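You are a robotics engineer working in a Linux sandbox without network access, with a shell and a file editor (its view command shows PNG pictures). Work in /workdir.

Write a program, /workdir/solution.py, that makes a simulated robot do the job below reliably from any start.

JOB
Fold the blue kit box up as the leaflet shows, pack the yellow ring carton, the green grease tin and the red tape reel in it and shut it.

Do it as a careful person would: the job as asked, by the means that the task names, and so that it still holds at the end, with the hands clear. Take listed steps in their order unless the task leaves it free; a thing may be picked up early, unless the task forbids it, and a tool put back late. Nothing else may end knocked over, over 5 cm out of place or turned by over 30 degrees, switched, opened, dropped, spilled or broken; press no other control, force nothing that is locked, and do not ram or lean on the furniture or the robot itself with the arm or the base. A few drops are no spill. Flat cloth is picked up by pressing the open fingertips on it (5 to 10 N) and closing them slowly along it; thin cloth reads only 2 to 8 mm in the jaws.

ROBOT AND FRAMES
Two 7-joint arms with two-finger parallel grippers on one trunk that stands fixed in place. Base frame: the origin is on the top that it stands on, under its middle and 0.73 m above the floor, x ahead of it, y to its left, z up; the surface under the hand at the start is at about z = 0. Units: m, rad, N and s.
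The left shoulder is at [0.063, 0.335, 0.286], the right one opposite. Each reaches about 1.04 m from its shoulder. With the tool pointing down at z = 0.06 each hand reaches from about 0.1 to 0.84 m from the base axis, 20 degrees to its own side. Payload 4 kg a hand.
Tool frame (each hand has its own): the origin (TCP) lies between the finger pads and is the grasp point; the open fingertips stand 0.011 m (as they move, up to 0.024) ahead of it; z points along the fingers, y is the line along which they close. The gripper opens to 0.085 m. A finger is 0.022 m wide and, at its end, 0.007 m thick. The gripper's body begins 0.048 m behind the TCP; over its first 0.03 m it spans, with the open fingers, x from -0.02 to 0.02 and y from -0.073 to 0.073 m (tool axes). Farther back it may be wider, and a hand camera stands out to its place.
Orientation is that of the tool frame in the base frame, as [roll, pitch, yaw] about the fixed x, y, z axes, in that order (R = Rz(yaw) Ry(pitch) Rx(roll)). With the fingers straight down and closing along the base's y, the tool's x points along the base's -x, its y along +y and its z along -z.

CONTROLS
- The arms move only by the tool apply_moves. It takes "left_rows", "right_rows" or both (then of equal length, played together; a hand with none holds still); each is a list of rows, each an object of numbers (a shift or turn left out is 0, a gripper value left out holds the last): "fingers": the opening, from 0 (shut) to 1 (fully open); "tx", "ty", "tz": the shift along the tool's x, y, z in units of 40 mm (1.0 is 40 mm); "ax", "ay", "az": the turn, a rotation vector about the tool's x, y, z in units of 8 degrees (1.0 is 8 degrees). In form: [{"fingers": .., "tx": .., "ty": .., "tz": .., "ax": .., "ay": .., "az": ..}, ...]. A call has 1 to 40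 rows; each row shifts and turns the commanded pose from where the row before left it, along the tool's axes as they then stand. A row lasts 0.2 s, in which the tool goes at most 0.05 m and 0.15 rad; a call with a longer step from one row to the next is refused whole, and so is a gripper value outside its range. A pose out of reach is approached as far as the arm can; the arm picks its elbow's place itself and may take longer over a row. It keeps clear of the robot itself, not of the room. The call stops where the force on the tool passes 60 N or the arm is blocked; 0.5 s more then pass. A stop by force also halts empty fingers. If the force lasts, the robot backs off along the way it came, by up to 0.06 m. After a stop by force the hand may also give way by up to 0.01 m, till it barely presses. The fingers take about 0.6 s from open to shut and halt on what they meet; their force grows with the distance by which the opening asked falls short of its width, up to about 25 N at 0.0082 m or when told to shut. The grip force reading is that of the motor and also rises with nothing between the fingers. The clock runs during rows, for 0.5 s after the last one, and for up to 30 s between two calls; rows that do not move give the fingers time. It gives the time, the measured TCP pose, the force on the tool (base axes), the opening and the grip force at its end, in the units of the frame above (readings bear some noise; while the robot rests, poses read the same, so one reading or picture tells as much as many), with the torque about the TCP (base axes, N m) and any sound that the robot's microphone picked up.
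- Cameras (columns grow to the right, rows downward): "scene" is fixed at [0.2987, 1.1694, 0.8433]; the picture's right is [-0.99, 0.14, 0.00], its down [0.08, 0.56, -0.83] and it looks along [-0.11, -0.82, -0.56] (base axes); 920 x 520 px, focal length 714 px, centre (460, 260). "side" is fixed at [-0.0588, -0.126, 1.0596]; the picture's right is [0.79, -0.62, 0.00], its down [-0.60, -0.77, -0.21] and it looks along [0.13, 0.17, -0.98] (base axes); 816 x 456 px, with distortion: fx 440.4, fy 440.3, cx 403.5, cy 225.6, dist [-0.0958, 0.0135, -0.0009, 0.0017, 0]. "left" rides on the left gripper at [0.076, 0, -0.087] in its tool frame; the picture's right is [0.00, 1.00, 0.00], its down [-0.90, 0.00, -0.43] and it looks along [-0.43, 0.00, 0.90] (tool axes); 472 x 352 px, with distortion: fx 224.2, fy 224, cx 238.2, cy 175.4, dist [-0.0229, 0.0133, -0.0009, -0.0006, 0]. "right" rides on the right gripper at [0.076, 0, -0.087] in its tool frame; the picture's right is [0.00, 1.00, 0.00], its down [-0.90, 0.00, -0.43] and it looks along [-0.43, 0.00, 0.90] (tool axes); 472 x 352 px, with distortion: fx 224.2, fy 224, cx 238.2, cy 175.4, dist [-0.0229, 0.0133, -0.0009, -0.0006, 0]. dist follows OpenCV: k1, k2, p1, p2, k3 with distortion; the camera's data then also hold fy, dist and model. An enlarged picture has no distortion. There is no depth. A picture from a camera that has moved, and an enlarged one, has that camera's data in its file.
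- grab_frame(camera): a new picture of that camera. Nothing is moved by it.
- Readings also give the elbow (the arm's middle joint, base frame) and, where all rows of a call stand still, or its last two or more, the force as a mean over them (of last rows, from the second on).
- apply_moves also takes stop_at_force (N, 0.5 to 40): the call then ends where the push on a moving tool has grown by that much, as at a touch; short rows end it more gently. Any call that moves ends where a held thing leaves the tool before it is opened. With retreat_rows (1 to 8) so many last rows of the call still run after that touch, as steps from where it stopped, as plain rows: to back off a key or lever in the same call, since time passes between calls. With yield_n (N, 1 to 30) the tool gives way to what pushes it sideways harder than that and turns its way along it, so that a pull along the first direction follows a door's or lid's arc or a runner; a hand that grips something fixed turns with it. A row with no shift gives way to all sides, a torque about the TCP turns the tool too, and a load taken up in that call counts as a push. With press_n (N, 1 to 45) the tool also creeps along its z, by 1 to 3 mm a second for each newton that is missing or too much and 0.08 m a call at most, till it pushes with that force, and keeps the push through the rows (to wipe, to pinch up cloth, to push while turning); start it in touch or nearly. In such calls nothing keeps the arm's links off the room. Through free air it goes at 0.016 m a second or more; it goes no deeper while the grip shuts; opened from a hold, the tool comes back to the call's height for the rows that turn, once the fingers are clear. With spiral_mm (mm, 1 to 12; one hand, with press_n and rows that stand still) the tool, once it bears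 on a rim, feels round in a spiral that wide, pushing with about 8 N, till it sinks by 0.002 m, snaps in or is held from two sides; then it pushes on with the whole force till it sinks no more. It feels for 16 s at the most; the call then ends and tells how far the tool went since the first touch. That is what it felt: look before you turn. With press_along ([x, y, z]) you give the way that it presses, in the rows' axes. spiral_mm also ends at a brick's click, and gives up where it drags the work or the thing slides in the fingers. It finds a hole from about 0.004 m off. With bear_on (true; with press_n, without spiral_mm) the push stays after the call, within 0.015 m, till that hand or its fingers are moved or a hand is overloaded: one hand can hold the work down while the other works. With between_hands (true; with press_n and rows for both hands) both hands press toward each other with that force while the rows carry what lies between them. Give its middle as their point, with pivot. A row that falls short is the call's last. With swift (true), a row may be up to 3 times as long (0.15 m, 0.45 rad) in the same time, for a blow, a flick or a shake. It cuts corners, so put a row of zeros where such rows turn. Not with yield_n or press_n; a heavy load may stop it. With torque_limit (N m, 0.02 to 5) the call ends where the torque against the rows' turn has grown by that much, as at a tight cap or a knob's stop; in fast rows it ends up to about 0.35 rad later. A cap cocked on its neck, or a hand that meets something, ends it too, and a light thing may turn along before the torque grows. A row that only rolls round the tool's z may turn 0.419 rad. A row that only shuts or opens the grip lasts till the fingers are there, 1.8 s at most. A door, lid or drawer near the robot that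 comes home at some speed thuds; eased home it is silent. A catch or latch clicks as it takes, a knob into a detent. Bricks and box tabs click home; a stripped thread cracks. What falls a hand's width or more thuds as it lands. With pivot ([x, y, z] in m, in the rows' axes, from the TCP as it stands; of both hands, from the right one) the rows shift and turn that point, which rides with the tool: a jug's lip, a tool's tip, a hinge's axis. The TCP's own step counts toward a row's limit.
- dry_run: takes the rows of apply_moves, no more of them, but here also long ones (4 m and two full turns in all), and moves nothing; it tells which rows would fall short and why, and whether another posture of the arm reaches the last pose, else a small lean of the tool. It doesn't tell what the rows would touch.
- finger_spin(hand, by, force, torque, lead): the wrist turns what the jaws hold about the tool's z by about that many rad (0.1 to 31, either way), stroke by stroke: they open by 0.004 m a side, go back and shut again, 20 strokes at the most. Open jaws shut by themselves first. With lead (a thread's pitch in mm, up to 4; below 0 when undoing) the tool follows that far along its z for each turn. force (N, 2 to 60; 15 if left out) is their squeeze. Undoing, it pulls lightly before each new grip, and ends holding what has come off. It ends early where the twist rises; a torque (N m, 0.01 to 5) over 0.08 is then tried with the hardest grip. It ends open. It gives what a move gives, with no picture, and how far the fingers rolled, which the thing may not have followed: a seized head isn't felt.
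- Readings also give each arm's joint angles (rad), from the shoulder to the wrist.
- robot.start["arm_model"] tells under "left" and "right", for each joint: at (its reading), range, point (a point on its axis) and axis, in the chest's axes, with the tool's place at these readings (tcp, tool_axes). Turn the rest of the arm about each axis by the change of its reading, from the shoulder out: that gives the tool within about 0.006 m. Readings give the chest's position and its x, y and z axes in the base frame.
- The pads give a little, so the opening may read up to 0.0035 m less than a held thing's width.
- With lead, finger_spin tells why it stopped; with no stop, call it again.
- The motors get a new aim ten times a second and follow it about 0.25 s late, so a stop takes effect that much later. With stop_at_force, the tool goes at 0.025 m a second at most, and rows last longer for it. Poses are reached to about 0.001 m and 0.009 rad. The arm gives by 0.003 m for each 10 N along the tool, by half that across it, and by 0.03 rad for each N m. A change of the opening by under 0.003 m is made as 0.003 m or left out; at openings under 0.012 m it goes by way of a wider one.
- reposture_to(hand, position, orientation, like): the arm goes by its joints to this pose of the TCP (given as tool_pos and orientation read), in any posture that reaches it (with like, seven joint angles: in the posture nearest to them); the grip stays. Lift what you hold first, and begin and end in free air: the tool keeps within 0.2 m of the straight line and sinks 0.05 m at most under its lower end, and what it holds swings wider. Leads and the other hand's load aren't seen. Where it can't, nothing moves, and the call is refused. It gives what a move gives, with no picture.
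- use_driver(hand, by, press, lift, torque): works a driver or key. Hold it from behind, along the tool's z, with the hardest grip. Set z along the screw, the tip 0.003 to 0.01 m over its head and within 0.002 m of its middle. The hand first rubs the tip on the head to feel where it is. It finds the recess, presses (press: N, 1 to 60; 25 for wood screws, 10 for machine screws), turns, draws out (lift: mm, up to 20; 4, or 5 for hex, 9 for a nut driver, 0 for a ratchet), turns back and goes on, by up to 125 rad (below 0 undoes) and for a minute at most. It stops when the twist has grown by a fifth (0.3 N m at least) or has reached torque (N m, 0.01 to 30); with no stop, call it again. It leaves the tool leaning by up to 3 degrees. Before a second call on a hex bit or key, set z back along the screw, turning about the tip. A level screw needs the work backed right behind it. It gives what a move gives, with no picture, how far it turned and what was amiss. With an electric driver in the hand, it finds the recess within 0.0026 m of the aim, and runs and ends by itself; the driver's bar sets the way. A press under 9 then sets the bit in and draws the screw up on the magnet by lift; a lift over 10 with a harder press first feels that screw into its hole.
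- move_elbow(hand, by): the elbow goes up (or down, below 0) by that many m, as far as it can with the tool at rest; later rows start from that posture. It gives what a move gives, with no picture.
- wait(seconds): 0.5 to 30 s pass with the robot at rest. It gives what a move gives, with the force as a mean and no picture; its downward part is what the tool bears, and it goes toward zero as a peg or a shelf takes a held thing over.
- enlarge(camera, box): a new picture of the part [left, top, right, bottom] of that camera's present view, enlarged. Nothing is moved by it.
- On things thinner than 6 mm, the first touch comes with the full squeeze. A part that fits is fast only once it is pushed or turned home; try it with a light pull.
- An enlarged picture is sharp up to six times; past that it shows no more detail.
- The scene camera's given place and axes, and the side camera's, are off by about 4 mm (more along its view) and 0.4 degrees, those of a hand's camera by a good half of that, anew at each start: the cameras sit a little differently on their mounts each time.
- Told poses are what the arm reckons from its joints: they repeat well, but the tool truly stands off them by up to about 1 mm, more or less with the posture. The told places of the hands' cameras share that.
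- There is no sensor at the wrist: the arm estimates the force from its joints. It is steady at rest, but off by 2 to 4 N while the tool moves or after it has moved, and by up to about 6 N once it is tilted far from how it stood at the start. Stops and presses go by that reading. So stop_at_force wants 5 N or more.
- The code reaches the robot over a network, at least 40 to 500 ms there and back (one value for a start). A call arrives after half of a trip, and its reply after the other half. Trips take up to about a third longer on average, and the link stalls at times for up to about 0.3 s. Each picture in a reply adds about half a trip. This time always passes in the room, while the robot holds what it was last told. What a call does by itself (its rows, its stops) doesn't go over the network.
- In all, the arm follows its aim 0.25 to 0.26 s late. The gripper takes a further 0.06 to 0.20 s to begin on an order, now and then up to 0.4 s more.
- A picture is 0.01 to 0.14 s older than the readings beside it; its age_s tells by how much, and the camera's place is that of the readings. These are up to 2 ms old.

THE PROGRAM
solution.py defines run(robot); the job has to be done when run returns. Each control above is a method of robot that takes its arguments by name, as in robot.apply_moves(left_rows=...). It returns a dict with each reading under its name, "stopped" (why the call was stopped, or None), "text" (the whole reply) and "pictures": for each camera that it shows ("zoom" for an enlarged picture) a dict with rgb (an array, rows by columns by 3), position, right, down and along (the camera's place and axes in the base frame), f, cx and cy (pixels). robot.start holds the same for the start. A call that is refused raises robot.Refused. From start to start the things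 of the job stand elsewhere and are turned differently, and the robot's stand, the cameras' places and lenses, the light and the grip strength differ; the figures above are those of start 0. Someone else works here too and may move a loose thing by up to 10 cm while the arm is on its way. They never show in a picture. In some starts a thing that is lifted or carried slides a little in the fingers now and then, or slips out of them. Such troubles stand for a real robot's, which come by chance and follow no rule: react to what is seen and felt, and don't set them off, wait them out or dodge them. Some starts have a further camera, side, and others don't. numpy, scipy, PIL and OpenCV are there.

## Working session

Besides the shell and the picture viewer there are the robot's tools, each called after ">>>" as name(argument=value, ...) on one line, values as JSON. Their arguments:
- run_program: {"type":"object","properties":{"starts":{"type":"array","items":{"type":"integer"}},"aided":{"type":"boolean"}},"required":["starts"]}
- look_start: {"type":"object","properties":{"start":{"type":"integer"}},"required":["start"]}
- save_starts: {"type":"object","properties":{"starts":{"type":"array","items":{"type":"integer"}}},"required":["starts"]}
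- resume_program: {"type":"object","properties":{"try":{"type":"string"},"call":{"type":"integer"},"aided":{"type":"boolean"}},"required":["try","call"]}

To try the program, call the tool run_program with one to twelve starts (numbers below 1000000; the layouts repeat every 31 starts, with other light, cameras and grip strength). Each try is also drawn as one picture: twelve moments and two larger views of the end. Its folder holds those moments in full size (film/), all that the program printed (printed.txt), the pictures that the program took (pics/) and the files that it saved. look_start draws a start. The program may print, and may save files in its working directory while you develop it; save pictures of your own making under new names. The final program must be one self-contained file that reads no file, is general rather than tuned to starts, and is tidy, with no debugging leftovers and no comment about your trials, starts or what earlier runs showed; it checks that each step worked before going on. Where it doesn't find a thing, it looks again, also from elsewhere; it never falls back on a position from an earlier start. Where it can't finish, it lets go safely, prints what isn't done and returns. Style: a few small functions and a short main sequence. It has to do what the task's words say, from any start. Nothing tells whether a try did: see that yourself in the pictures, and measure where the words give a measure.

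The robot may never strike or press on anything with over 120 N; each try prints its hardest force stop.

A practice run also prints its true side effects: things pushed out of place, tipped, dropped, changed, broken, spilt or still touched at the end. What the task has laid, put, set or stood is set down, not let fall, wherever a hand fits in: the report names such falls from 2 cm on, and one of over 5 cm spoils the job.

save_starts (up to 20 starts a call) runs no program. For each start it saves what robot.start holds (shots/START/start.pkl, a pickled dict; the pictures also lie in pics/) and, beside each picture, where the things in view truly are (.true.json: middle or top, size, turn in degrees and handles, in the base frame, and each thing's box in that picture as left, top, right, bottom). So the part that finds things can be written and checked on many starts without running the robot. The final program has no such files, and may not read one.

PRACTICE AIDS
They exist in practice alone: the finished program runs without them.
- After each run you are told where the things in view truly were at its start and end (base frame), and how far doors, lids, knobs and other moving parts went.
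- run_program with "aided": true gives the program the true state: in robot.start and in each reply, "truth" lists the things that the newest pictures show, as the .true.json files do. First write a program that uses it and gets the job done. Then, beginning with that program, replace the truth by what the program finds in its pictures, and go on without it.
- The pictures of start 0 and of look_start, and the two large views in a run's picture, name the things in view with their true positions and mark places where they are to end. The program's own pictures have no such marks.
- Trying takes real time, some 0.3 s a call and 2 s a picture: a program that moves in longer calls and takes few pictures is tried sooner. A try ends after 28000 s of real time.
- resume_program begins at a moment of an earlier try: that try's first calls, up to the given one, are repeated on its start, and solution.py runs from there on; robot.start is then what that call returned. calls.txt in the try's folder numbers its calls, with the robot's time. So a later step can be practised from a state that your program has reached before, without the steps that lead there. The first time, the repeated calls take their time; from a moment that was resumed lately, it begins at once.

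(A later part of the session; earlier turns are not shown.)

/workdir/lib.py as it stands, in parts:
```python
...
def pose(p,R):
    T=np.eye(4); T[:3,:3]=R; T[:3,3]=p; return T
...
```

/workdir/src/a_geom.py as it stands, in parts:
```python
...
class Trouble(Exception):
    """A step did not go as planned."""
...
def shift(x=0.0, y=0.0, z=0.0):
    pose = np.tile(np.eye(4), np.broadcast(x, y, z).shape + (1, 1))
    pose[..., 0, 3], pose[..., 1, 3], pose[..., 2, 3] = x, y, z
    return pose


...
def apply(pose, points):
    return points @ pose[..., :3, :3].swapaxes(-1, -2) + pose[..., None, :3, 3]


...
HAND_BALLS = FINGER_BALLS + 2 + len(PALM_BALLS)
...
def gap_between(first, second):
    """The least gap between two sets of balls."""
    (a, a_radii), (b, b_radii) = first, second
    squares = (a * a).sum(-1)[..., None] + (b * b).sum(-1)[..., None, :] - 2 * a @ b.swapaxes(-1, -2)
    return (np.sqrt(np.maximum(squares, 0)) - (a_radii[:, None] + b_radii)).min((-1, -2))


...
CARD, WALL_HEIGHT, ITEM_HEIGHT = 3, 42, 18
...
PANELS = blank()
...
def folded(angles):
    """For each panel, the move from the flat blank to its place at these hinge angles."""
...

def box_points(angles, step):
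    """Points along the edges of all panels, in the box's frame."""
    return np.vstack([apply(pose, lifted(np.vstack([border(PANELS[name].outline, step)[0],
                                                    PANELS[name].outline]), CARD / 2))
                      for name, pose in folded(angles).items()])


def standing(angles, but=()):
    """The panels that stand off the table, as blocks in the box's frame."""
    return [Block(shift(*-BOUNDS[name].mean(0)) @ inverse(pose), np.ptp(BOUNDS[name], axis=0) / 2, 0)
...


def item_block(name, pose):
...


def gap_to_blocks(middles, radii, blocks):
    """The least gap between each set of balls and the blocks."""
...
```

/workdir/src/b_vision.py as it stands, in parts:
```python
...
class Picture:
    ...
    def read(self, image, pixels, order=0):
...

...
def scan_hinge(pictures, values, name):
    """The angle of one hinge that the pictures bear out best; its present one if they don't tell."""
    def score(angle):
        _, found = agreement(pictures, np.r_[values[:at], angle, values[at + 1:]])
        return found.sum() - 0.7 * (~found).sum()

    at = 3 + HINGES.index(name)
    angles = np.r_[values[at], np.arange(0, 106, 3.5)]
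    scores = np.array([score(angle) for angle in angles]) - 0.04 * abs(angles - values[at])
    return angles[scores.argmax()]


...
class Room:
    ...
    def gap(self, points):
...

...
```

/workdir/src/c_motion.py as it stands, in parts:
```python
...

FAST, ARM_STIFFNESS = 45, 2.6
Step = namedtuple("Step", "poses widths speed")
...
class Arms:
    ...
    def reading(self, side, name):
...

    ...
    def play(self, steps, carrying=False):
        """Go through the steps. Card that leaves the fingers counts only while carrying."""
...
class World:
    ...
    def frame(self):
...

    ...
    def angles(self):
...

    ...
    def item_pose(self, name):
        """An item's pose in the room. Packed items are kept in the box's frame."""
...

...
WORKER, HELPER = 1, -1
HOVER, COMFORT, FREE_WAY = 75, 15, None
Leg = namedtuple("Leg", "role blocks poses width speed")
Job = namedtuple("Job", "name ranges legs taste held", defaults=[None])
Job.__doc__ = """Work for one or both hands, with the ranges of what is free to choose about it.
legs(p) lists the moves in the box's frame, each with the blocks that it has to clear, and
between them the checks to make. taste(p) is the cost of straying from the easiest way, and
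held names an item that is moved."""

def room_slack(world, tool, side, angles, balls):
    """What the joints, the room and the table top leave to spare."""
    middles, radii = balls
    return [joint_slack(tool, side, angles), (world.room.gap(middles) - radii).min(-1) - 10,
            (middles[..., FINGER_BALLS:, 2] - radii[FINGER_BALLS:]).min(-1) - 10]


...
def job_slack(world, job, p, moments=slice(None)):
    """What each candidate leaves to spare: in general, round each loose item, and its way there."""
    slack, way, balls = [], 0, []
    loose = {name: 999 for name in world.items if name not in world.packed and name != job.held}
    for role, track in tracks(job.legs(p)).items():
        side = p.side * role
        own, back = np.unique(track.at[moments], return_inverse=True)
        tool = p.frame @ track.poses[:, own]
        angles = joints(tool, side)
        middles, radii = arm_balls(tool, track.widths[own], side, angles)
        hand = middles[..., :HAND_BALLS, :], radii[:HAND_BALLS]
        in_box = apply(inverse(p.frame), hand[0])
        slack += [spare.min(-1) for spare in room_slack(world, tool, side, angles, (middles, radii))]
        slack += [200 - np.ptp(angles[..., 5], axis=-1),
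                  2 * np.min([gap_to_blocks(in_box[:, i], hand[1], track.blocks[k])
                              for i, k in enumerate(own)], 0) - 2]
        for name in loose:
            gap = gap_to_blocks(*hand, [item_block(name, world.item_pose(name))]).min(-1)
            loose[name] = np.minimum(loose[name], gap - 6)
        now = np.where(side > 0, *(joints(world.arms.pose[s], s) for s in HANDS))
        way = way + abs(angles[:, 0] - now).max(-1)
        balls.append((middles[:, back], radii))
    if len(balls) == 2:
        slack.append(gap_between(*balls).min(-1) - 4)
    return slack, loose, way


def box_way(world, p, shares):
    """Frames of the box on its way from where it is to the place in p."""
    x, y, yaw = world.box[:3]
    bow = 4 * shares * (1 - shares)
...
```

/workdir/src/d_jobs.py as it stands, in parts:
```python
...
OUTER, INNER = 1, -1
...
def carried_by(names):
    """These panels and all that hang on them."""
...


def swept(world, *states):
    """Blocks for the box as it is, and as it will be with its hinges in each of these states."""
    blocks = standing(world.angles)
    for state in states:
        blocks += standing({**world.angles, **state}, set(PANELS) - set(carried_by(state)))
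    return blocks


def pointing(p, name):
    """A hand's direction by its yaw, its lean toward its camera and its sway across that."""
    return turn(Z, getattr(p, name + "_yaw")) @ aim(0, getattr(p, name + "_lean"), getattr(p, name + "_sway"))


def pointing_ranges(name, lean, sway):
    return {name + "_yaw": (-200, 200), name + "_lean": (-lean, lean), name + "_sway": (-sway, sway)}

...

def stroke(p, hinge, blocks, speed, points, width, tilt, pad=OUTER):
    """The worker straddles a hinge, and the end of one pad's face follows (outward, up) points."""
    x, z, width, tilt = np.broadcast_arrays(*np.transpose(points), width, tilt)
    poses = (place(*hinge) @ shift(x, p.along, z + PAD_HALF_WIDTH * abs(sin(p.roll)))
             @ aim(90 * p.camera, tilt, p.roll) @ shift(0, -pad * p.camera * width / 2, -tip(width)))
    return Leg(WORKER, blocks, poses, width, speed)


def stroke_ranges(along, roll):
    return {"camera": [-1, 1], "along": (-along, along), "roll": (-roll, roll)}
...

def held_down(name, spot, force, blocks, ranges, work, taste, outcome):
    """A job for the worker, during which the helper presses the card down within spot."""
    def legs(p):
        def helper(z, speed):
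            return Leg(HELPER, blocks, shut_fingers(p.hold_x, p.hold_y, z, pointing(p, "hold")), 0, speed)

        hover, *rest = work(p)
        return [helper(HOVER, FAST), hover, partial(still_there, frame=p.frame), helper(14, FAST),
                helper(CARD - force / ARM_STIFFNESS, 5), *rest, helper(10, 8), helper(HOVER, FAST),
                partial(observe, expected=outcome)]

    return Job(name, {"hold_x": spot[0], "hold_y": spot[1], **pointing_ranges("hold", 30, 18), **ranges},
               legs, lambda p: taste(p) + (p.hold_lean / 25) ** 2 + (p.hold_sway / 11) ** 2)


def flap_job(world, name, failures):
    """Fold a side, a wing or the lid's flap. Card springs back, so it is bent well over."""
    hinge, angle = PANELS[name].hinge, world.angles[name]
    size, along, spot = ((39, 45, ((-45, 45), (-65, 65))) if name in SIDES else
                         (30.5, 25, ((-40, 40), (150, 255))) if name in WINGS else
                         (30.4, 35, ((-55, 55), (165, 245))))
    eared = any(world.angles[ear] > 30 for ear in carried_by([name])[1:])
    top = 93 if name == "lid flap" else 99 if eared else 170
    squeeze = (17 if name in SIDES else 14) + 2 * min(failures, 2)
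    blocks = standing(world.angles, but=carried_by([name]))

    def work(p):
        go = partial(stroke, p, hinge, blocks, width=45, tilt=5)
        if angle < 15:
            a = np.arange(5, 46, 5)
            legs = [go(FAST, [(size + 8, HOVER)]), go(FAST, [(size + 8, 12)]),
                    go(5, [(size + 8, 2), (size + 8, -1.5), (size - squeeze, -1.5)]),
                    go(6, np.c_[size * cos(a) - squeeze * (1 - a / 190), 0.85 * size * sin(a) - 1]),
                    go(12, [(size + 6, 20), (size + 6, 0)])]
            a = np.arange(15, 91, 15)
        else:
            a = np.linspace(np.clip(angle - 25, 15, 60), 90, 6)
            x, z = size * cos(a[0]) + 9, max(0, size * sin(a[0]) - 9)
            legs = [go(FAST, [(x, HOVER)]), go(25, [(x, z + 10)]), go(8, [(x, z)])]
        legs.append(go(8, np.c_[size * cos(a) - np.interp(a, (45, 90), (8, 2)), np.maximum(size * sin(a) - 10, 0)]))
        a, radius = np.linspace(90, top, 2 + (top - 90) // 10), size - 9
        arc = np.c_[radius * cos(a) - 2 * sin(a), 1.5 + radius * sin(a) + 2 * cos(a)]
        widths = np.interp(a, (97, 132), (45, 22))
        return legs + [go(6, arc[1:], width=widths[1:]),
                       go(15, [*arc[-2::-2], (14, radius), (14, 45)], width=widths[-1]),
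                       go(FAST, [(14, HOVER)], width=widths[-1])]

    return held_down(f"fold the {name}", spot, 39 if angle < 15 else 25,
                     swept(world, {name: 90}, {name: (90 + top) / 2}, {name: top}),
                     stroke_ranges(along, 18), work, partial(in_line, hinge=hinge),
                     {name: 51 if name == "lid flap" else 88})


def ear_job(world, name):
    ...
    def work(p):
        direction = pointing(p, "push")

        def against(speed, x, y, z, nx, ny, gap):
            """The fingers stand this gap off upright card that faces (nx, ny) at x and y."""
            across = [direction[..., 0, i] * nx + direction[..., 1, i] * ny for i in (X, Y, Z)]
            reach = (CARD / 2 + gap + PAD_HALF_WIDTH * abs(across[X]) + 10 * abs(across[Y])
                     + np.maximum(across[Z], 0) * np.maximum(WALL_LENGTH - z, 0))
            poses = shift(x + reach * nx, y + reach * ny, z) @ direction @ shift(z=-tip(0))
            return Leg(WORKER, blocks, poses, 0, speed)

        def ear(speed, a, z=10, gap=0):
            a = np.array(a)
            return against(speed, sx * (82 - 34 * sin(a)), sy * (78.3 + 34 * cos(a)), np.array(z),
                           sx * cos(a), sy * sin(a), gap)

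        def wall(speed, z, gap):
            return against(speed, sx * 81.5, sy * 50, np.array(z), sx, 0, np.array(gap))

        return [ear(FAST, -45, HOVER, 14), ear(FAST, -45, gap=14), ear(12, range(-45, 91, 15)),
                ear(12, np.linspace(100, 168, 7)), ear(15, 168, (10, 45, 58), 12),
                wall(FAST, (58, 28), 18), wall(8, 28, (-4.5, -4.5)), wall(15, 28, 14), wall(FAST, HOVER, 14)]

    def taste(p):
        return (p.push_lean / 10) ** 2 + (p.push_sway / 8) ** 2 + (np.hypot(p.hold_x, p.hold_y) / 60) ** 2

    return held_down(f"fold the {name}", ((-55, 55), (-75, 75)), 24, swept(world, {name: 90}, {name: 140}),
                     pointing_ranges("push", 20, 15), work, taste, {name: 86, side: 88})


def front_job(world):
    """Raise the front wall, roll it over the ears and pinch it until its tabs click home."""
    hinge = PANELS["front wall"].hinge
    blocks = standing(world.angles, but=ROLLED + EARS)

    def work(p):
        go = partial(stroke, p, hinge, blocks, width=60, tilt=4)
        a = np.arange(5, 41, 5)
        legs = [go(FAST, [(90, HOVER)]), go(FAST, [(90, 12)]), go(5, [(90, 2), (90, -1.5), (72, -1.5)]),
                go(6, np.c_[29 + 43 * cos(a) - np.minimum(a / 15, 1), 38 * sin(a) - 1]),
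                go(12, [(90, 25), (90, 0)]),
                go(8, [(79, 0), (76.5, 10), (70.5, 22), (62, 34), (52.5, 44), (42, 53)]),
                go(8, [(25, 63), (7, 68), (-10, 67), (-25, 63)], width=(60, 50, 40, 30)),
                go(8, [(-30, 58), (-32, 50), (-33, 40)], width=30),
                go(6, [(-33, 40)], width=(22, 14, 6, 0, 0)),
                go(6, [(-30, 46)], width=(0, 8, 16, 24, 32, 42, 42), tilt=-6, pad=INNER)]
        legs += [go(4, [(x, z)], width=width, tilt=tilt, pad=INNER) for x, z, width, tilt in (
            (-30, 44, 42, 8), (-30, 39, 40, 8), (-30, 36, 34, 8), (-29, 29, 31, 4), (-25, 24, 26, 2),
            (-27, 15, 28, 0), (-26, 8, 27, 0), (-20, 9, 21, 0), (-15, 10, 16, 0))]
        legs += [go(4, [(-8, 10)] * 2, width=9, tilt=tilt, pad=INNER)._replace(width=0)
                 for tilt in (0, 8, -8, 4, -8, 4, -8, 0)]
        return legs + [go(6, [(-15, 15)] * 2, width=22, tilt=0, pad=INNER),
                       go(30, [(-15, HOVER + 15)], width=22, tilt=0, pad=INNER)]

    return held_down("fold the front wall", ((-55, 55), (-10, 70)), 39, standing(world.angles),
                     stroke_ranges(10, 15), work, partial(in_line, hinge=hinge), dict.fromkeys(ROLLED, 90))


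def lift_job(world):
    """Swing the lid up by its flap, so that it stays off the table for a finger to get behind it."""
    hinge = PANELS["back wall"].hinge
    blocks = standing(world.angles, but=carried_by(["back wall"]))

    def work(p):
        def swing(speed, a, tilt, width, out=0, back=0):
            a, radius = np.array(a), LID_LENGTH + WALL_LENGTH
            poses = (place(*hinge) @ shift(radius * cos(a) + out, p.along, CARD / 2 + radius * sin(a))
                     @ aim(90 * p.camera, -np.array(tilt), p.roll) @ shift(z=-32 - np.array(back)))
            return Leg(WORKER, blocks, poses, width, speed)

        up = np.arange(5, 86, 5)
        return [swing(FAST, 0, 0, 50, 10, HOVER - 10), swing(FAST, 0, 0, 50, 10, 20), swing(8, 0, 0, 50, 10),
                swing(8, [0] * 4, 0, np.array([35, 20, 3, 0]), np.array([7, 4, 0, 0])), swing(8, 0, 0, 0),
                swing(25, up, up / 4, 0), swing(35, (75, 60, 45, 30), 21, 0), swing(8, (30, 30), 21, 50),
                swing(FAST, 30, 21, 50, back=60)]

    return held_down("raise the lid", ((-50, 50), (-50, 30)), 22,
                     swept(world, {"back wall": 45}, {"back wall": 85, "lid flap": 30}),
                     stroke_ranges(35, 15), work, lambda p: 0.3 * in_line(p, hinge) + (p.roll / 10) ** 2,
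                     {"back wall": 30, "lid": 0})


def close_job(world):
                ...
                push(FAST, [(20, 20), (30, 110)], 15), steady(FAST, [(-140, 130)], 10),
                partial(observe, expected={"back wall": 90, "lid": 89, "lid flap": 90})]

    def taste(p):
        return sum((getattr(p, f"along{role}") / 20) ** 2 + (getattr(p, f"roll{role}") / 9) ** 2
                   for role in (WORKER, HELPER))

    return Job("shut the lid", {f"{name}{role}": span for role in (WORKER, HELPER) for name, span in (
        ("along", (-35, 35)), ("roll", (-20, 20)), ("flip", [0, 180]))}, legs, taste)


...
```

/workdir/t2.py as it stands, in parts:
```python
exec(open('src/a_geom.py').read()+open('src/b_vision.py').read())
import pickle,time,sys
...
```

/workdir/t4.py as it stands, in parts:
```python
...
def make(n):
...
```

```bash
cd /workdir; cat src/e_main.py src/dev.py exp/r1.py exp/x0.py exp/x1.py
```

```text
# ---------------------------------------------------------------- checking

def fit_box(pictures, values, unsure):
    """The box's values as these pictures show them, and the share of its borders that agree."""
    doubt = np.r_[8, 8, 3, [8 if name in unsure else 4 if angle > 3 else 0.3
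                            for name, angle in zip(HINGES, values[3:])]]
    values, _ = fit_borders(pictures, values, doubt)
    for name in unsure:
        angle = scan_hinge(pictures, values, name)
        if angle != values[3 + HINGES.index(name)]:
            values[3 + HINGES.index(name)] = angle
            values, _ = fit_borders(pictures, values, doubt)
    _, found = agreement(pictures, values)
    return values, found.sum() / (len(found) + 15)


def locate_box(world, pictures, unsure=()):
    """Bring the box up to date, searching round about if it is not where it was thought to be."""
    values, share = fit_box(pictures, world.box, unsure)
    if share < 0.6:
        values, share = max((values, share), fit_box(pictures, rough_place(pictures, world.box, 130, 40), unsure),
                            key=lambda fit: fit[1])
    if share > 0.45:
        world.box = values
    return share > 0.45


def locate_item(world, pictures, name, reach=130):
    """Bring an item up to date from the surest sighting within reach of where it was."""
    pose = world.item_pose(name)
    for seen in sightings(pictures, name):
        distance = length(pose[:2, 3] - seen[:2])
        if distance < reach and (seen.doubt < 4 or distance < 20):
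            old_yaw = bearing(pose[0, 0], pose[1, 0])
            pose = place(seen.x, seen.y, old_yaw + wrap(2 * (seen.yaw - old_yaw)) / 2 * (not ITEMS[name].round))
            world.put(name, pose)
            return True
    return False


def look_at(world, points, turn_away=True):
    """Pictures of these points from new places."""
    old = dict(world.arms.pose)

    def worth(tools):
        return sum(30 * in_view(tool, points, 400).mean(-1) - 8 * turn_away * tool[:, :2, 0] @ old[side][:2, 0]
                   for side, tool in tools.items())

    return look_from(world, worth)


def observe(world, expected=(), moved_to=None):
    """See what has become of the box, from other places too if the first look does not tell."""
    world.expect(dict(expected), moved_to)
    pictures = world.pictures()
    for _ in range(3):
        if locate_box(world, pictures, list(expected)):
            for name in set(world.items) - set(world.packed) - {world.held}:
                locate_item(world, pictures, name)
            return
        pictures = look_at(world, apply(world.frame, box_points(world.angles, 120)))
        world.box = rough_place(pictures + world.pictures(world.fixed_cameras), world.box, 200, 50)
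    raise Trouble("the box is not to be seen")


def still_there(world, frame):
    if not locate_box(world, world.pictures()):
        raise Trouble("the box is not where it was")
    distance, angle = apart(np.reshape(frame, (4, 4)), world.frame)
    if distance > 15 or angle > 5:
        raise Trouble("the box has moved")


def item_still_there(world, name):
    if not locate_item(world, world.pictures([HANDS[world.worker]]), name, 18):
        raise Trouble(f"the {name} is not where it was")


def take_hold(world, name):
    if not -5.5 < world.arms.opening(world.worker) - ITEMS[name].width < 4:
        raise Trouble(f"the {name} is not in the fingers")
    world.held = name


def put_down(world, name, pose, packing):
    take_hold(world, name)
    world.held = None
    world.packed += [name] * packing
    world.put(name, world.frame @ pose)


def item_in_place(world, name):
    pictures = world.pictures()
    locate_box(world, pictures)
    if not locate_item(world, pictures, name, 30):
        world.packed = [other for other in world.packed if other != name]
        raise Trouble(f"the {name} is not where it was put")


# ---------------------------------------------------------------- doing the work

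def perform(world, job, choice):
    """Go through a job's legs. After each check they are laid out anew by what it showed."""
    arms, side = world.arms, int(choice.side[0, 0])
    world.worker = side
    travel(world, *starts(world, job, choice))
    legs, steps = job.legs(choice), []
    for index in range(len(legs)):
        leg = legs[index]
        if isinstance(leg, Leg) and leg.speed is not FREE_WAY:
            hand, poses = side * leg.role, world.frame @ leg.poses[0]
            steps += [Step({hand: pose}, {hand: width}, leg.speed)
                      for pose, width in zip(poses, np.broadcast_to(leg.width, len(poses)))]
            steps.append(steps[-1])
            continue
        arms.play(steps, carrying=bool(world.held))
        steps = []
        if isinstance(leg, Leg):
            travel(world, {side * leg.role: world.frame @ leg.poses[0, 0]}, {})
        else:
            leg(world)
            choice.frame = world.frame[None, None]
            legs = job.legs(choice)


def arrange(world, jobs):
    """One of the jobs and a way to do it, after moving the box or an item where that is needed."""
    for effort in (1, 1, 2, 2, 3, 3, 4, 4):
        options = [(job, plan(world, job, effort=effort)) for job in jobs]
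        if not any(choice and choice.cost < CONTENT for _, choice in options):
            options += [(job, plan(world, job, moving=True, effort=effort + 1)) for job in jobs]
        options = [(job, choice) for job, choice in options if choice]
        if not options:
            continue
        job, choice = min(options, key=lambda option: option[1].cost + MOVING * hasattr(option[1], "dx"))
        if choice.in_the_way:
            first = aside_job(world, choice.in_the_way[0], np.array([world.frame, choice.frame[0, 0]]))
        elif hasattr(choice, "dx"):
            first = carry_job(world, choice)
        else:
            return job, choice
        way = plan(world, first, effort=effort + 1)
        if way and not way.in_the_way:
            perform(world, first, way)
    raise Trouble(f"no way was found to {jobs[0].name}")


CONTENT, MOVING = 22, 8


def next_jobs(world, failures):
    """The jobs that may come next in the leaflet's order, going by how the box now stands."""
    angles = world.angles
    if min(angles[name] for name in ROLLED) < 75:
        return ([flap_job(world, name, failures) for name in SIDES if angles[name] < 78]
                or [ear_job(world, name) for name in EARS if angles[name] < 70] or [front_job(world)])
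    if angles["back wall"] < 18:
        return ([flap_job(world, name, failures) for name in WINGS if angles[name] < 75]
                or [flap_job(world, "lid flap", failures) if angles["lid flap"] < 35 else lift_job(world)])
    return ([pack_job(world, name) for name in ITEMS if name not in world.packed][:1]
            or ([close_job(world)] if angles["lid"] < 80 else []))


def run(robot):
    world = World(robot)
    survey(world)
    for _ in range(30):
        jobs = next_jobs(world, 0)
        if not jobs:
            return
        perform(world, *arrange(world, jobs))


# ================================================================ development only
import pickle, time, os
np.set_printoptions(precision=1, suppress=True, linewidth=200)


class Tap:
    """Wraps the robot: keeps the truth, and the pictures with their readings."""
    def __init__(self, robot):
        self.r, self.start, self.Refused = robot, robot.start, robot.Refused
        self.truth, self.n, self.shots, self.now = {}, 0, [], 0
        self.note(robot.start)

    def note(self, reply):
        self.now = reply.get('time', self.now)
        for t in reply.get('truth') or []:
            self.truth[t['name'].replace('blue kit box ', '')] = dict(t, at=self.now)
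        return reply

    def __getattr__(self, name):
        def call(**k):
            self.n += 1
            return self.note(getattr(self.r, name)(**k))
        return call
import glob, copy
OVERRIDE = True
LOG = {'pics': [], 'looks': [], 'states': []}
short = lambda n: ''.join(w[0] for w in n.split())


def truth_box(tap, values, since):
    v = values.copy(); fresh = []
    b = tap.truth.get('blue kit box')
    if b and b['at'] >= since:
        v[:3] = b['centre'][0] * 1000, b['centre'][1] * 1000, values[2] + wrap(b['yaw'] - values[2]); fresh += [0, 1, 2]
    for i, n in enumerate(HINGES):
        t = tap.truth.get(n)
        if t and t['at'] >= since: v[3 + i] = t['now']; fresh.append(3 + i)
    return v, fresh


def dump():
    pickle.dump(LOG, open('log.pkl', 'wb'))


def instrument(tap):
    G = globals()
    picture0, locate0, item0, perform0, arrange0 = World.picture, locate_box, locate_item, perform, arrange

    def picture(self, camera, reply=None):
        first = reply is not None
        reply = reply or self.robot.grab_frame(camera=camera)
        pic = picture0(self, camera, reply)
        pic.index, pic.time = len(LOG['pics']), tap.now
        LOG['pics'].append(dict(camera=camera, first=first, balls=pic.robot_balls, mount=self.mounts[camera], time=tap.now,
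                                data={k: v for k, v in reply['pictures'][camera].items() if k != 'rgb'}))
        return pic
    World.picture = picture

    def locate(world, pictures, unsure=()):
        prior = world.box.copy()
        ok = locate0(world, pictures, unsure)
        true, fresh = truth_box(tap, world.box, pictures[0].time - 0.01)
        LOG['looks'].append(dict(kind='box', pics=[p.index for p in pictures], prior=prior, unsure=list(unsure), fit=world.box.copy(), ok=ok, true=true, fresh=fresh, job=LOG.get('job')))
        names = ['x', 'y', 'yaw'] + [short(n) for n in HINGES]
        err = true - world.box
        bad = [f'{names[i]} {world.box[i]:.0f}/{true[i]:.0f}' for i in fresh if abs(err[i]) > (2.5 if i < 2 else 1.5 if i == 2 else 7)]
        if bad or not ok: print('    !', '' if ok else 'LOST', ', '.join(bad))
        if unsure: print('   ', ' '.join(f'{short(n)}={world.angles[n]:.0f}' for n in unsure), f'moved {length(world.box[:2] - prior[:2]):.0f}mm {world.box[2] - prior[2]:.0f}deg', f'clicks {world.arms.clicks}' * bool(world.arms.clicks), end='\n' if bad else '; ')
        if OVERRIDE and fresh:
            if abs(err[:2]).max() > 3 or abs(err[2]) > 1.5: world.box[:3] = true[:3]
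            world.box[3:] = np.where(abs(err[3:]) > 7, true[3:], world.box[3:])
            return True
        return ok
    G['locate_box'] = locate

    def locate_it(world, pictures, name, reach=130):
        prior = world.item_pose(name)
        ok = item0(world, pictures, name, reach)
        t = tap.truth.get(ITEMS[name].colour + ' ' + name); t = t if t and t['at'] >= pictures[0].time - 0.01 else None
        LOG['looks'].append(dict(kind='item', name=name, pics=[p.index for p in pictures], prior=prior, reach=reach, fit=world.item_pose(name), ok=ok, true=t, packed=name in world.packed, box=world.box.copy()))
        if t:
            true = place(t['centre'][0] * 1000, t['centre'][1] * 1000, t['yaw']); d = length(true[:2, 3] - world.item_pose(name)[:2, 3])
            if d > (3 if reach < 100 else 12) or not ok and reach < 100: print('    !', name, 'seen' if ok else 'unseen', f'off {d:.0f}', end='; ')
            if OVERRIDE and reach < 100 and (d > 3 or not ok) and length(true[:2, 3] - prior[:2, 3]) < reach:
                old = spot_of(prior)[2]; world.put(name, place(*true[:2, 3], old + wrap(2 * (t['yaw'] - old)) / 2 * (not ITEMS[name].round))); return True
        return ok
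    G['locate_item'] = locate_it

    def perf(world, job, c):
        LOG['job'] = job.name
        print(f"[{tap.n} {tap.now:.0f}s] {job.name} {'RL'[int(c.side[0, 0]) > 0]}{c.cost:.0f}/{c.slack:.0f}", end='')
        LOG.setdefault('choices', []).append((tap.n, tap.now, job.name, {k: float(v[0, 0]) for k, v in vars(c).items() if np.shape(v) == (1, 1)}, world.box.copy()))
        try: perform0(world, job, c)
        except Trouble as e: print(' TROUBLE', str(e)[:150]); raise
        finally: dump()
        print()
    G['perform'] = perf

    def arr(world, *a, **k):
        LOG['states'].append(dict(n=tap.n, time=tap.now, world={k: copy.deepcopy(v) for k, v in vars(world).items() if k not in ('robot', 'arms', 'room')},
                                  arms={k: copy.deepcopy(v) for k, v in vars(world.arms).items() if k not in ('robot', 'readings')},
                                  where=np.r_[world.arms.measured(LEFT)[:3, 3], world.arms.measured(RIGHT)[:3, 3]]))
        if not os.path.exists('room.pkl'):
            room = {k: v for k, v in vars(world.room).items() if k not in ('pictures', 'space')}; pickle.dump(room, open('room.pkl', 'wb'))
        return arrange0(world, *a, **k)
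    G['arrange'] = arr


def load_room(folder):
    room = Room.__new__(Room); vars(room).update(pickle.load(open(folder + '/room.pkl', 'rb')))
    room.space = signed_distance(np.arange(0, 800, room.STEP) < room.heights[..., None], room.STEP)
    return room


def restore(tap):
    if 'left_tool_pos' not in tap.start: tap.start = dict(tap.start, **tap.wait(seconds=0.5))
    tap.start.setdefault('pictures', {})
    world = World(tap); where = np.r_[world.arms.measured(LEFT)[:3, 3], world.arms.measured(RIGHT)[:3, 3]]
    for f in sorted(glob.glob('/workdir/runs/*/log.pkl'))[::-1]:
        for s in pickle.load(open(f, 'rb'))['states']:
            if abs(s['time'] - tap.start['time']) < 30 and abs(s['where'] - where).max() < 1.5:
                vars(world).update(s['world']); vars(world.arms).update(s['arms']); world.room = load_room(os.path.dirname(f)); tap.n = s['n']
                return world
    raise Exception('no state')


run0 = run


def run(robot):
    tap = Tap(robot); instrument(tap)
    if robot.start.get('time', 1) > 0:
        world = restore(tap); G = globals(); G['World'] = lambda r: world; G['survey'] = lambda w: None
    try: run0(tap)
    finally: dump(); print(f'end {tap.now:.0f}s cpu {time.process_time():.0f}')
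def peek(world, names, waits=(0,), tag='', zoom=False):
    tap = world.robot; s = ''; a = world.arms
    for t in waits:
        if t: tap.wait(seconds=t)
        tap.grab_frame(camera=HANDS[world.worker])
        if any(tap.truth[n]['at'] < tap.now for n in names): tap.grab_frame(camera=HANDS[-world.worker])
        s += ' '.join(f"{short(n)}={tap.truth[n]['now']:.0f}" for n in names) + ' | '
    B = inverse(world.frame); b = tap.truth['blue kit box']
    d = apply(B, np.array([b['centre']]) * 1000)[0, :2]
    s += f'box {d.round()} {wrap(b["yaw"] - world.box[2]):.0f}'
    for side in (world.worker, -world.worker):
        s += f' F{(B[:3, :3] @ a.reading(side, "ft_force")).round().astype(int)}e{(B[:3, :3] @ (a.measured(side) - a.pose[side])[:3, 3]).round().astype(int)}'
    print(f'\n  {tag}', s, end='')

def with_peeks(job, at):
    def legs(p):
        out = []
        for i, leg in enumerate(job.legs(p)): out += [leg] + ([partial(at[i], tag=i)] if i in at else [])
        return out
    return job._replace(legs=legs)

def chosen(**k):
    c = one(SimpleNamespace(**k)); c.cost = c.slack = 0; return c
def run0(robot):
    world = World(robot)
    for name, k in (('left side', dict(side=1,hold_x=45,hold_y=12,hold_yaw=56,hold_lean=25,hold_sway=-4,camera=-1,along=-13,roll=1)),
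                    ('right side', dict(side=-1,hold_x=-40,hold_y=21,hold_yaw=-184,hold_lean=20,hold_sway=5,camera=1,along=29,roll=16))):
        job = flap_job(world, name, 0); c = chosen(**k); c.frame = world.frame[None, None]
        f = partial(peek, names=[name])
        perform(world, with_peeks(job, {4: f, 6: f, 7: f, 8: f, 9: f, 10: partial(f, waits=(0, 3, 10)), 12: f}), c)
```

```bash
cd /workdir; ls; ls runs | tail -12; ls runs/057_start12; ls exp; cat t4.py; cat fake.py
```

```text
col.py
col2.py
exp
fake.py
geo.py
layouts.py
lib.py
map1.py
mk
mk2
mont.py
ov.py
pics
rect.py
runs
shots
solution.py
src
start0
t1.py
t2.py
t3.py
t4.py
t5.py
topview.py
v
051_start26
052_start8
053_start8
054_start0
054_start19
054_start26
054_start5
055_start12
055_start15
055_start3
056_start12
057_start12
calls.txt
film
film.png
log.pkl
pics
printed.txt
solution.py
e1.py
e10.py
e11.py
e12.py
e13.py
e14.py
e15.py
e16.py
e17.py
e18.py
e19.py
e2.py
e20.py
e21.py
e22.py
e23.py
e24.py
e25.py
e26.py
e27.py
e28.py
e29.py
e3.py
e30.py
e31.py
e32.py
e33.py
e34.py
e4.py
e5.py
e6.py
e7.py
e8.py
e9.py
r1.py
s1.py
x0.py
x1.py
# offline run of the planner on a layout, with perfect sight
import sys,os,glob
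os.environ['OMP_NUM_THREADS']=os.environ['OPENBLAS_NUM_THREADS']='1'
exec(''.join(open(f).read() for f in sorted(glob.glob('src/[a-e]_*.py'))+['src/dev.py']))
from fake import Fake
from layouts import things
def make(n):
    f=Fake(n,globals()); w=World(f); T=things(n); b=T['blue kit box']
    w.box[:3]=b['centre'][0]*1000,b['centre'][1]*1000,b['yaw']
    for k,it in ITEMS.items():
        t=T.get(it.colour+' '+k) or {'centre':[-.0,-.55],'yaw':0}; w.items[k]=(t['centre'][0]*1000,t['centre'][1]*1000,t['yaw'])
    seen=[w.picture(c,f.start) for c in w.mounts]
    l=T.get('leaflet') or {'centre':{10:[-.30,.2],26:[-.34,-.2]}[n],'yaw':90}
    L=place(l['centre'][0]*1000,l['centre'][1]*1000,l['yaw'])
    global from_above
    real=from_above; of=Room.find_table
    def find(s):
        global from_above
        of(s)
        if n not in (10,26):
            q=apply(inverse(s.frame@L*1 if False else s.frame),L[None,:3,3])[0]
        from_above=lambda pics,c,P:~((abs(apply(inverse(L),P)[...,:2])<(225,108)).all(-1))
    Room.find_table=find; w.room=Room(seen,w.frame,w.items.values()); Room.find_table=of; from_above=real
    w.arms.get_ready(); return f,w
def observe(world,expected=(),moved_to=None): world.expect(dict(expected),moved_to)
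def still_there(world,frame): pass
def item_still_there(world,name): pass
def item_in_place(world,name): pass
def take_hold(world,name): world.held=name
op=perform
def perform(world,job,c):
    t=world.robot.t; op(world,job,c)
    short=''.join(x[0] for x in job.name.split()[2:]) if job.name.startswith('fold') else job.name.split()[0]
    out.append(f"{short}:{'RL'[int(c.side[0,0])>0]}{c.cost:.0f}/{c.slack:.0f}"+(f"{world.box[:3].round().astype(int).tolist()}" if short=='move' else ''))
    if V: print('  ',out[-1],f'{world.robot.t-t:.0f}s',{k:round(float(v[0,0]),1) for k,v in vars(c).items() if np.shape(v)==(1,1)})
V='-v' in sys.argv
if __name__=='__main__':
  for n in [int(a) for a in sys.argv[1:] if a!='-v']:
    f,w=make(n); out=[]; t0=time.process_time()
    try:
        for _ in range(30):
            jobs=next_jobs(w,0)
            if not jobs: break
            perform(w,*arrange(w,jobs))
    except Trouble as e: out.append('TROUBLE '+str(e))
    except ValueError as e:
        if V: raise
        out.append('ERR '+str(e)[:40])
    print(n,f'sim {f.t:.0f} cpu {time.process_time()-t0:.0f}',' '.join(out),flush=True)
import pickle,numpy as np
from scipy.spatial.transform import Rotation
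class Fake:
    class Refused(Exception): pass
    def __init__(s,n,G,drop=()):
        s.G=G; s.start=pickle.load(open(f'/workdir/shots/{n}/start.pkl','rb')); s.st=dict(s.start); s.t=0; s.calls=0; s.pics=0
        for k in drop: s.start['pictures'].pop(k,None)
    def put(s,h,p,R):
        side=1 if h=='left' else -1; T=s.G['shift'](*p*1000); T[:3,:3]=R
        s.st[h+'_tool_pos']=p; s.st[h+'_orientation']=Rotation.from_matrix(R).as_euler('xyz'); s.st[h+'_elbow']=s.G['elbow_place'](s.G['joints'](T,side),side)/1000
    def reply(s,dt): s.t+=dt; s.calls+=1; s.st['time']=s.t; return dict(s.st,stopped=None,text='')
    def apply_moves(s,**k):
        for h in('left','right'):
            p=np.array(s.st[h+'_tool_pos']); R=Rotation.from_euler('xyz',s.st[h+'_orientation']).as_matrix()
            for r in k.get(h+'_rows',[]):
                t=np.array([r['tx'],r['ty'],r['tz']])*.04; a=np.radians([r['ax'],r['ay'],r['az']])*8
                assert np.linalg.norm(t)<=.05 and np.linalg.norm(a)<=.15
                p=p+R@t; R=R@Rotation.from_rotvec(a).as_matrix(); s.st[h+'_opening']=r['fingers']*.085
            s.put(h,p,R)
        return s.reply(.8+.2*len(k['left_rows']))
    def reposture_to(s,hand,position,orientation,like): s.put(hand,np.array(position),Rotation.from_euler('xyz',orientation).as_matrix()); return s.reply(4)
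    def wait(s,seconds): return s.reply(seconds)
    def grab_frame(s,camera): s.pics+=1; s.t+=.4; return dict(s.st,pictures=s.start['pictures'])
```

View /workdir/start0/pics/000_scene.png

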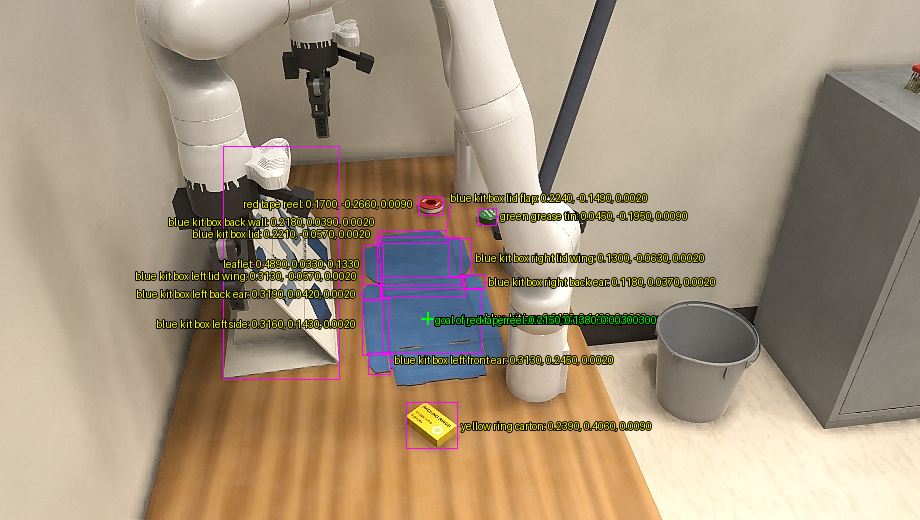

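```bash
cd /workdir; cp -r src src_bak1; python3 - <<'E'
import re
def sub(f,a,b,n=1):
    s=open(f).read(); assert s.count(a)>=1,(f,a); open(f,'w').write(s.replace(a,b) if n==0 else s.replace(a,b,n))
c='src/c_motion.py'; d='src/d_jobs.py'; e='src/e_main.py'
sub(c,'FAST, ARM_STIFFNESS = 45, 2.6','FAST, ROW_TIME = 45, 0.2')
sub(c,'Leg = namedtuple("Leg", "role blocks poses width speed")','Leg = namedtuple("Leg", "role blocks poses width speed pause", defaults=[ROW_TIME])')
sub(c,'Job = namedtuple("Job", "name ranges legs taste held", defaults=[None])','Job = namedtuple("Job", "name ranges legs taste held card", defaults=[None, None])')
sub(c,'''between them the checks to make. taste(p) is the cost of straying from the easiest way, and
held names an item that is moved."""''','''between them the checks to make. taste(p) is the cost of straying from the easiest way, held
names an item that is moved, and card holds points through which the card swings."""
ELBOW_PLAY = np.r_[np.zeros(HAND_BALLS + 2), 10, 20, 30, 45, 35, 25, 15]''')
sub(c,'(world.room.gap(middles) - radii).min(-1) - 10','(world.room.gap(middles) - radii - ELBOW_PLAY).min(-1) - 10')
sub(c,'''        slack.append(gap_between(*balls).min(-1) - 4)
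''','''        slack.append(gap_between(*balls).min(-1) - 4)
    if job.card is not None:
        card = apply(p.frame[:, 0], job.card)
        slack.append(world.room.gap(card).min(-1) - 6 + 0 * way)
        for name in loose:
            loose[name] = np.minimum(loose[name], gap_to_blocks(card, 0, [item_block(name, world.item_pose(name))]) - 3)
''')
sub(d,'''    return blocks


def pointing(p''','''    return blocks


def swing_points(world, name, angles):
    """Points through which a panel and all on it pass, off the table, at these angles of its hinge."""
    points = np.vstack([box_points({**world.angles, name: angle}, 40, carried_by([name])) for angle in angles])
    return points[points[:, 2] > 5]


def pointing(p''')
sub('src/a_geom.py','''def box_points(angles, step):
    """Points along the edges of all panels, in the box's frame."""''','''def box_points(angles, step, panels=PANELS):
    """Points along the edges of the panels, in the box's frame."""''')
sub('src/a_geom.py','for name, pose in folded(angles).items()])\n\n\ndef standing','for name, pose in folded(angles).items() if name in panels])\n\n\ndef standing')
sub(d,'def stroke(p, hinge, blocks, speed, points, width, tilt, pad=OUTER):','def stroke(p, hinge, blocks, speed, points, width, tilt, pad=OUTER, pause=ROW_TIME):')
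sub(d,'return Leg(WORKER, blocks, poses, width, speed)\n\n\ndef stroke_ranges','return Leg(WORKER, blocks, poses, width, speed, pause)\n\n\ndef stroke_ranges')
sub(d,'def held_down(name, spot, force, blocks, ranges, work, taste, outcome):','def held_down(name, spot, force, blocks, card, ranges, work, taste, outcome):')
sub(d,'''helper(14, FAST),
                helper(CARD - force / ARM_STIFFNESS, 5), *rest,''','''helper(14, FAST),
                helper(CARD + 3, 5), partial(bear_down, role=HELPER, force=force), *rest,''')
sub(d,'(p.hold_sway / 11) ** 2)','(p.hold_sway / 11) ** 2, card=card)')
sub(d,'[go(6, arc[1:], width=widths[1:]),','[go(6, arc[1:], width=widths[1:], pause=creep),')
sub(d,'''    squeeze = (17''','''    creep = 3 + 2 * failures if top > 100 else 1
    squeeze = (17''')
sub(d,'''{name: top}),
''','''{name: top}),
                     swing_points(world, name, np.arange(max(angle, 12), 91, 25)),
''')
sub(d,'''[ear(FAST, -45, HOVER, 14), ear(FAST, -45, gap=14), ear(12, range(-45, 91, 15)),
                ear(12, np.linspace(100, 168, 7)), ear''','''[ear(FAST, -60, HOVER, 14), ear(FAST, -60, gap=14), ear(12, range(-60, 91, 15)),
                ear(12, np.linspace(100, 168, 7))._replace(pause=2), ear''')
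sub(d,'wall(8, 28, (-4.5, -4.5)), wall','wall(8, 28, -4.5)._replace(pause=1), wall')
sub(d,'''{name: 140}),
                     pointing_ranges''','''{name: 140}),
                     swing_points(world, name, (30, 60)), pointing_ranges''')
sub(d,'''39, standing(world.angles),
                     stroke_ranges''','''39, standing(world.angles),
                     swing_points(world, "front wall", (8, 25, 50)), stroke_ranges''')
sub(d,'''"lid flap": 30}),
                     stroke_ranges''','''"lid flap": 30}),
                     swing_points(world, "back wall", (3, 15, 30, 50, 70, 85)), stroke_ranges''')
sub(d,'''("flip", [0, 180]))}, legs, taste)''','''("flip", [0, 180]))}, legs, taste,
               card=swing_points(world, "back wall", (wall, 60, 90)))''')
sub(d,'''{name: 51 if name == "lid flap" else 88})''','''{name: 51 if name == "lid flap" else 88,
                      **{ear: world.angles[ear] if eared else -15 for ear in carried_by([name])[1:]}})''')
sub(e,'steps.append(steps[-1])','steps += steps[-1:] * round(leg.pause / ROW_TIME)')
sub(e,'''def take_hold(''','''def bear_down(world, role, force):
    """Lower a hand from just above the card until it presses with this force."""
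    arms, side = world.arms, world.worker * role
    idle, start, depth = arms.reading(side, "ft_force")[Z], arms.pose[side], force / 3.2
    for _ in range(3):
        arms.play([Step({side: shift(z=-3 - depth) @ start}, {}, 5)] * 2)
        pressed = arms.reading(side, "ft_force")[Z] - idle
        if pressed > 0.85 * force:
            return
        depth += min((force - pressed) / max(pressed / depth, 1.5), 10)
    if pressed < force / 2:
        raise Trouble("the card gives no resistance")


def take_hold(''')
sub('src/b_vision.py','np.arange(0, 106, 3.5)]','np.arange(-63 if name.endswith("ear") else 0, 113, 3.5)]')
E
grep -n "ft_force" lib.py | head -3; tail -30 runs/057_start12/printed.txt | cut -c1-220; cat exp/e3[34].py | head -60
```

```text
44:    def F(s,h): return np.array(s.last[h+'_ft_force'])
[19 35s] fold the left side L0/0
  4 ls=0 | box [-0. -1.] 0 F[-1  1  2]e[0 0 0] F[ 3  1 42]e[ 0  0 13]
  6 ls=-0 | box [-0. -1.] 0 F[-14  -4   7]e[-13   1   1] F[ 3  1 42]e[ 1  0 13]
  7 ls=36 | box [-0. -1.] 0 F[-15  -2   3]e[-13   1  -1] F[ 4  1 42]e[ 1  0 13]
  8 ls=14 | box [ 1. -1.] 0 F[-1  2  1]e[0 0 0] F[ 4  1 42]e[ 1  0 13]
  9 ls=86 | box [ 1. -1.] 0 F[-7 -2  3]e[-4  0  2] F[ 4  1 42]e[ 1  0 13]
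  10 ls=146 | ls=158 | ls=158 | box [ 1. -1.] -1 F[-9 -8 18]e[-3  1 14] F[ 4  1 41]e[ 1  0 13]
  12 ls=94 | box [ 1. -1.] -1 F[-1  0  0]e[0 0 1] F[ 4  1 42]e[ 1  0 13]    !  lfe -0/-40, lbe -0/-40
    ls=94 moved 1mm -0deg 
    ! grease tin unseen off 12; 
[44 81s] fold the right side R0/0
  4 rs=0 | box [0. 1.] -0 F[1 0 0]e[-1  0  0] F[-4 -5 20]e[ 1  2 14]
  6 rs=0 | box [-8.  4.] -0 F[16  1  5]e[6 3 1] F[-9 -3 19]e[-4  6 14]
  7 rs=38 | box [-9.  4.] -0 F[13  1  2]e[4 3 1] F[-10  -2  19]e[-5  6 14]
  8 rs=15 | box [-9.  5.] -0 F[ 0 -1  1]e[-1  0  1] F[-9 -1 18]e[-4  6 14]
  9 rs=76 | box [-8.  4.] -0 F[8 0 3]e[3 1 1] F[-8 -1 18]e[-4  6 14]
  10 rs=89 | rs=88 | rs=85 | box [-17.  -1.] 4 F[39  0 27]e[13  2  9] F[-10  -6  20]e[-4  3 14]
  12 rs=51 | box [-16.  -0.] 5 F[0 0 0]e[0 0 0] F[-9 -2 19]e[-3  5 14]    rs=55 moved 12mm 5deg ;     ! grease tin unseen off 12; 
end 129s cpu 8
def run(robot):
    use(8)
    b=Bot(robot); h='right'
    def where():
        b.zoom([0.25,0.0,0],0.4); return b.box()
    sg=1
    for name,w,R,depth,d in (('closed vert',0,down(90),0.001,(0,1)),('closed vert x',0,down(90),0.001,(1,0)),('open vert',0.085,down(90),0.001,(0,1)),('open vert x',0.085,down(90),0.001,(1,0)),
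                         ('open light',0.085,down(90),0.003,(0,1)),('open hard',0.085,down(90),-0.004,(0,1)),
                         ('pad edge',0.04,down(90,15,0),None,(0,1)),('pad edge x',0.04,down(90,15,0),None,(1,0)),('closed roll',0,down(90,20,90),0.004,(0,1))):
        B=where()
        if depth is None:
            s=np.sign((R@[0,1,0])[0]); P=lambda z:corner(B,[0,0.02,z+0.001],R,(0,s*w/2),w); depth=0.001
        else: P=lambda z:tool(B,[0,0.02,z],R,w)
        b.play(right=[(P(0.03),w),(P(0.03),w),P(0.012)]); b.play(right=[P(depth)],step=0.005); F0=b.F(h)
        v=B[:3,:3]@[d[0],d[1],0]*0.05*sg; sg=-sg
        b.play(right=[shift(b.cmd[h],v)],step=0.01); F=b.F(h); b.play(right=[up(b.cmd[h],0.015)],step=0.008)
        B2=where(); D=np.linalg.inv(B)@B2
        print(name,np.round(D[:2,3]*1000),round(np.degrees(np.arctan2(D[1,0],D[0,0])),1),F0,F)
def run(robot):
    use(8)
    b=Bot(robot); out=[]
    def el(tag):
        s=''
        for h in('left','right'):
            S=np.array([0.063,0.335*(1 if h=='left' else -1),0.286]); T=b.meas(h); W=T[:3,3]-0.31*T[:3,2]; E=np.array(b.last[h+'_elbow'])
            n=unit(np.cross([0,0,1],W-S)); s+=f" {h[0]} off {(E-S)@n:.3f} q {np.round(b.last[h+'_joint angles'],2)}"
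        print(tag,f"t={b.last['time']:.0f}",s)
    el('start')
    b.play(left=[up(b.cmd['left'],0.04)],right=[up(b.cmd['right'],0.04)]); el('up')
    for h in('left','right'):
        r=b.call('move_elbow',hand=h,by=0.3); el('elbow'); print(r['text'][:150])
    b.sync()
    b.play(right=[pose([0.3,-0.6,0.33],down(180))]); el("moved")
    b.play(left=[pose([0.38,0.3,0.3],down(150))]); el('moved')
    for yaw,w in((150,0.085),(90,0.085),(0,0.085),(0,0.0),(-90,0.0)):
        b.play(left=[(pose([0.36,0.3,0.15],down(yaw)),w)]*1+[(pose([0.36,0.3,0.15],down(yaw)),w)]*3); el(yaw)
        r=b.zoom([0.36,0.3,0.27],0.4); out.append((dict(b.last),r['pictures']))
        r=b.zoom([0.36,0.3,0.27],0.4,'side'); out.append((dict(b.last),r['pictures']))
    for p,yaw in(([0.25,0.1,0.15],-90),([0.22,-0.2,0.15],-30),([0.22,-0.25,0.1],30),([0.25,0.0,0.1],90)):
        b.play(left=[pose(p,down(yaw))]); el(p)
        r=b.call('grab_frame',camera='left'); out.append((dict(b.last),r['pictures']))
    pickle.dump(out,open('out.pkl','wb'))
```

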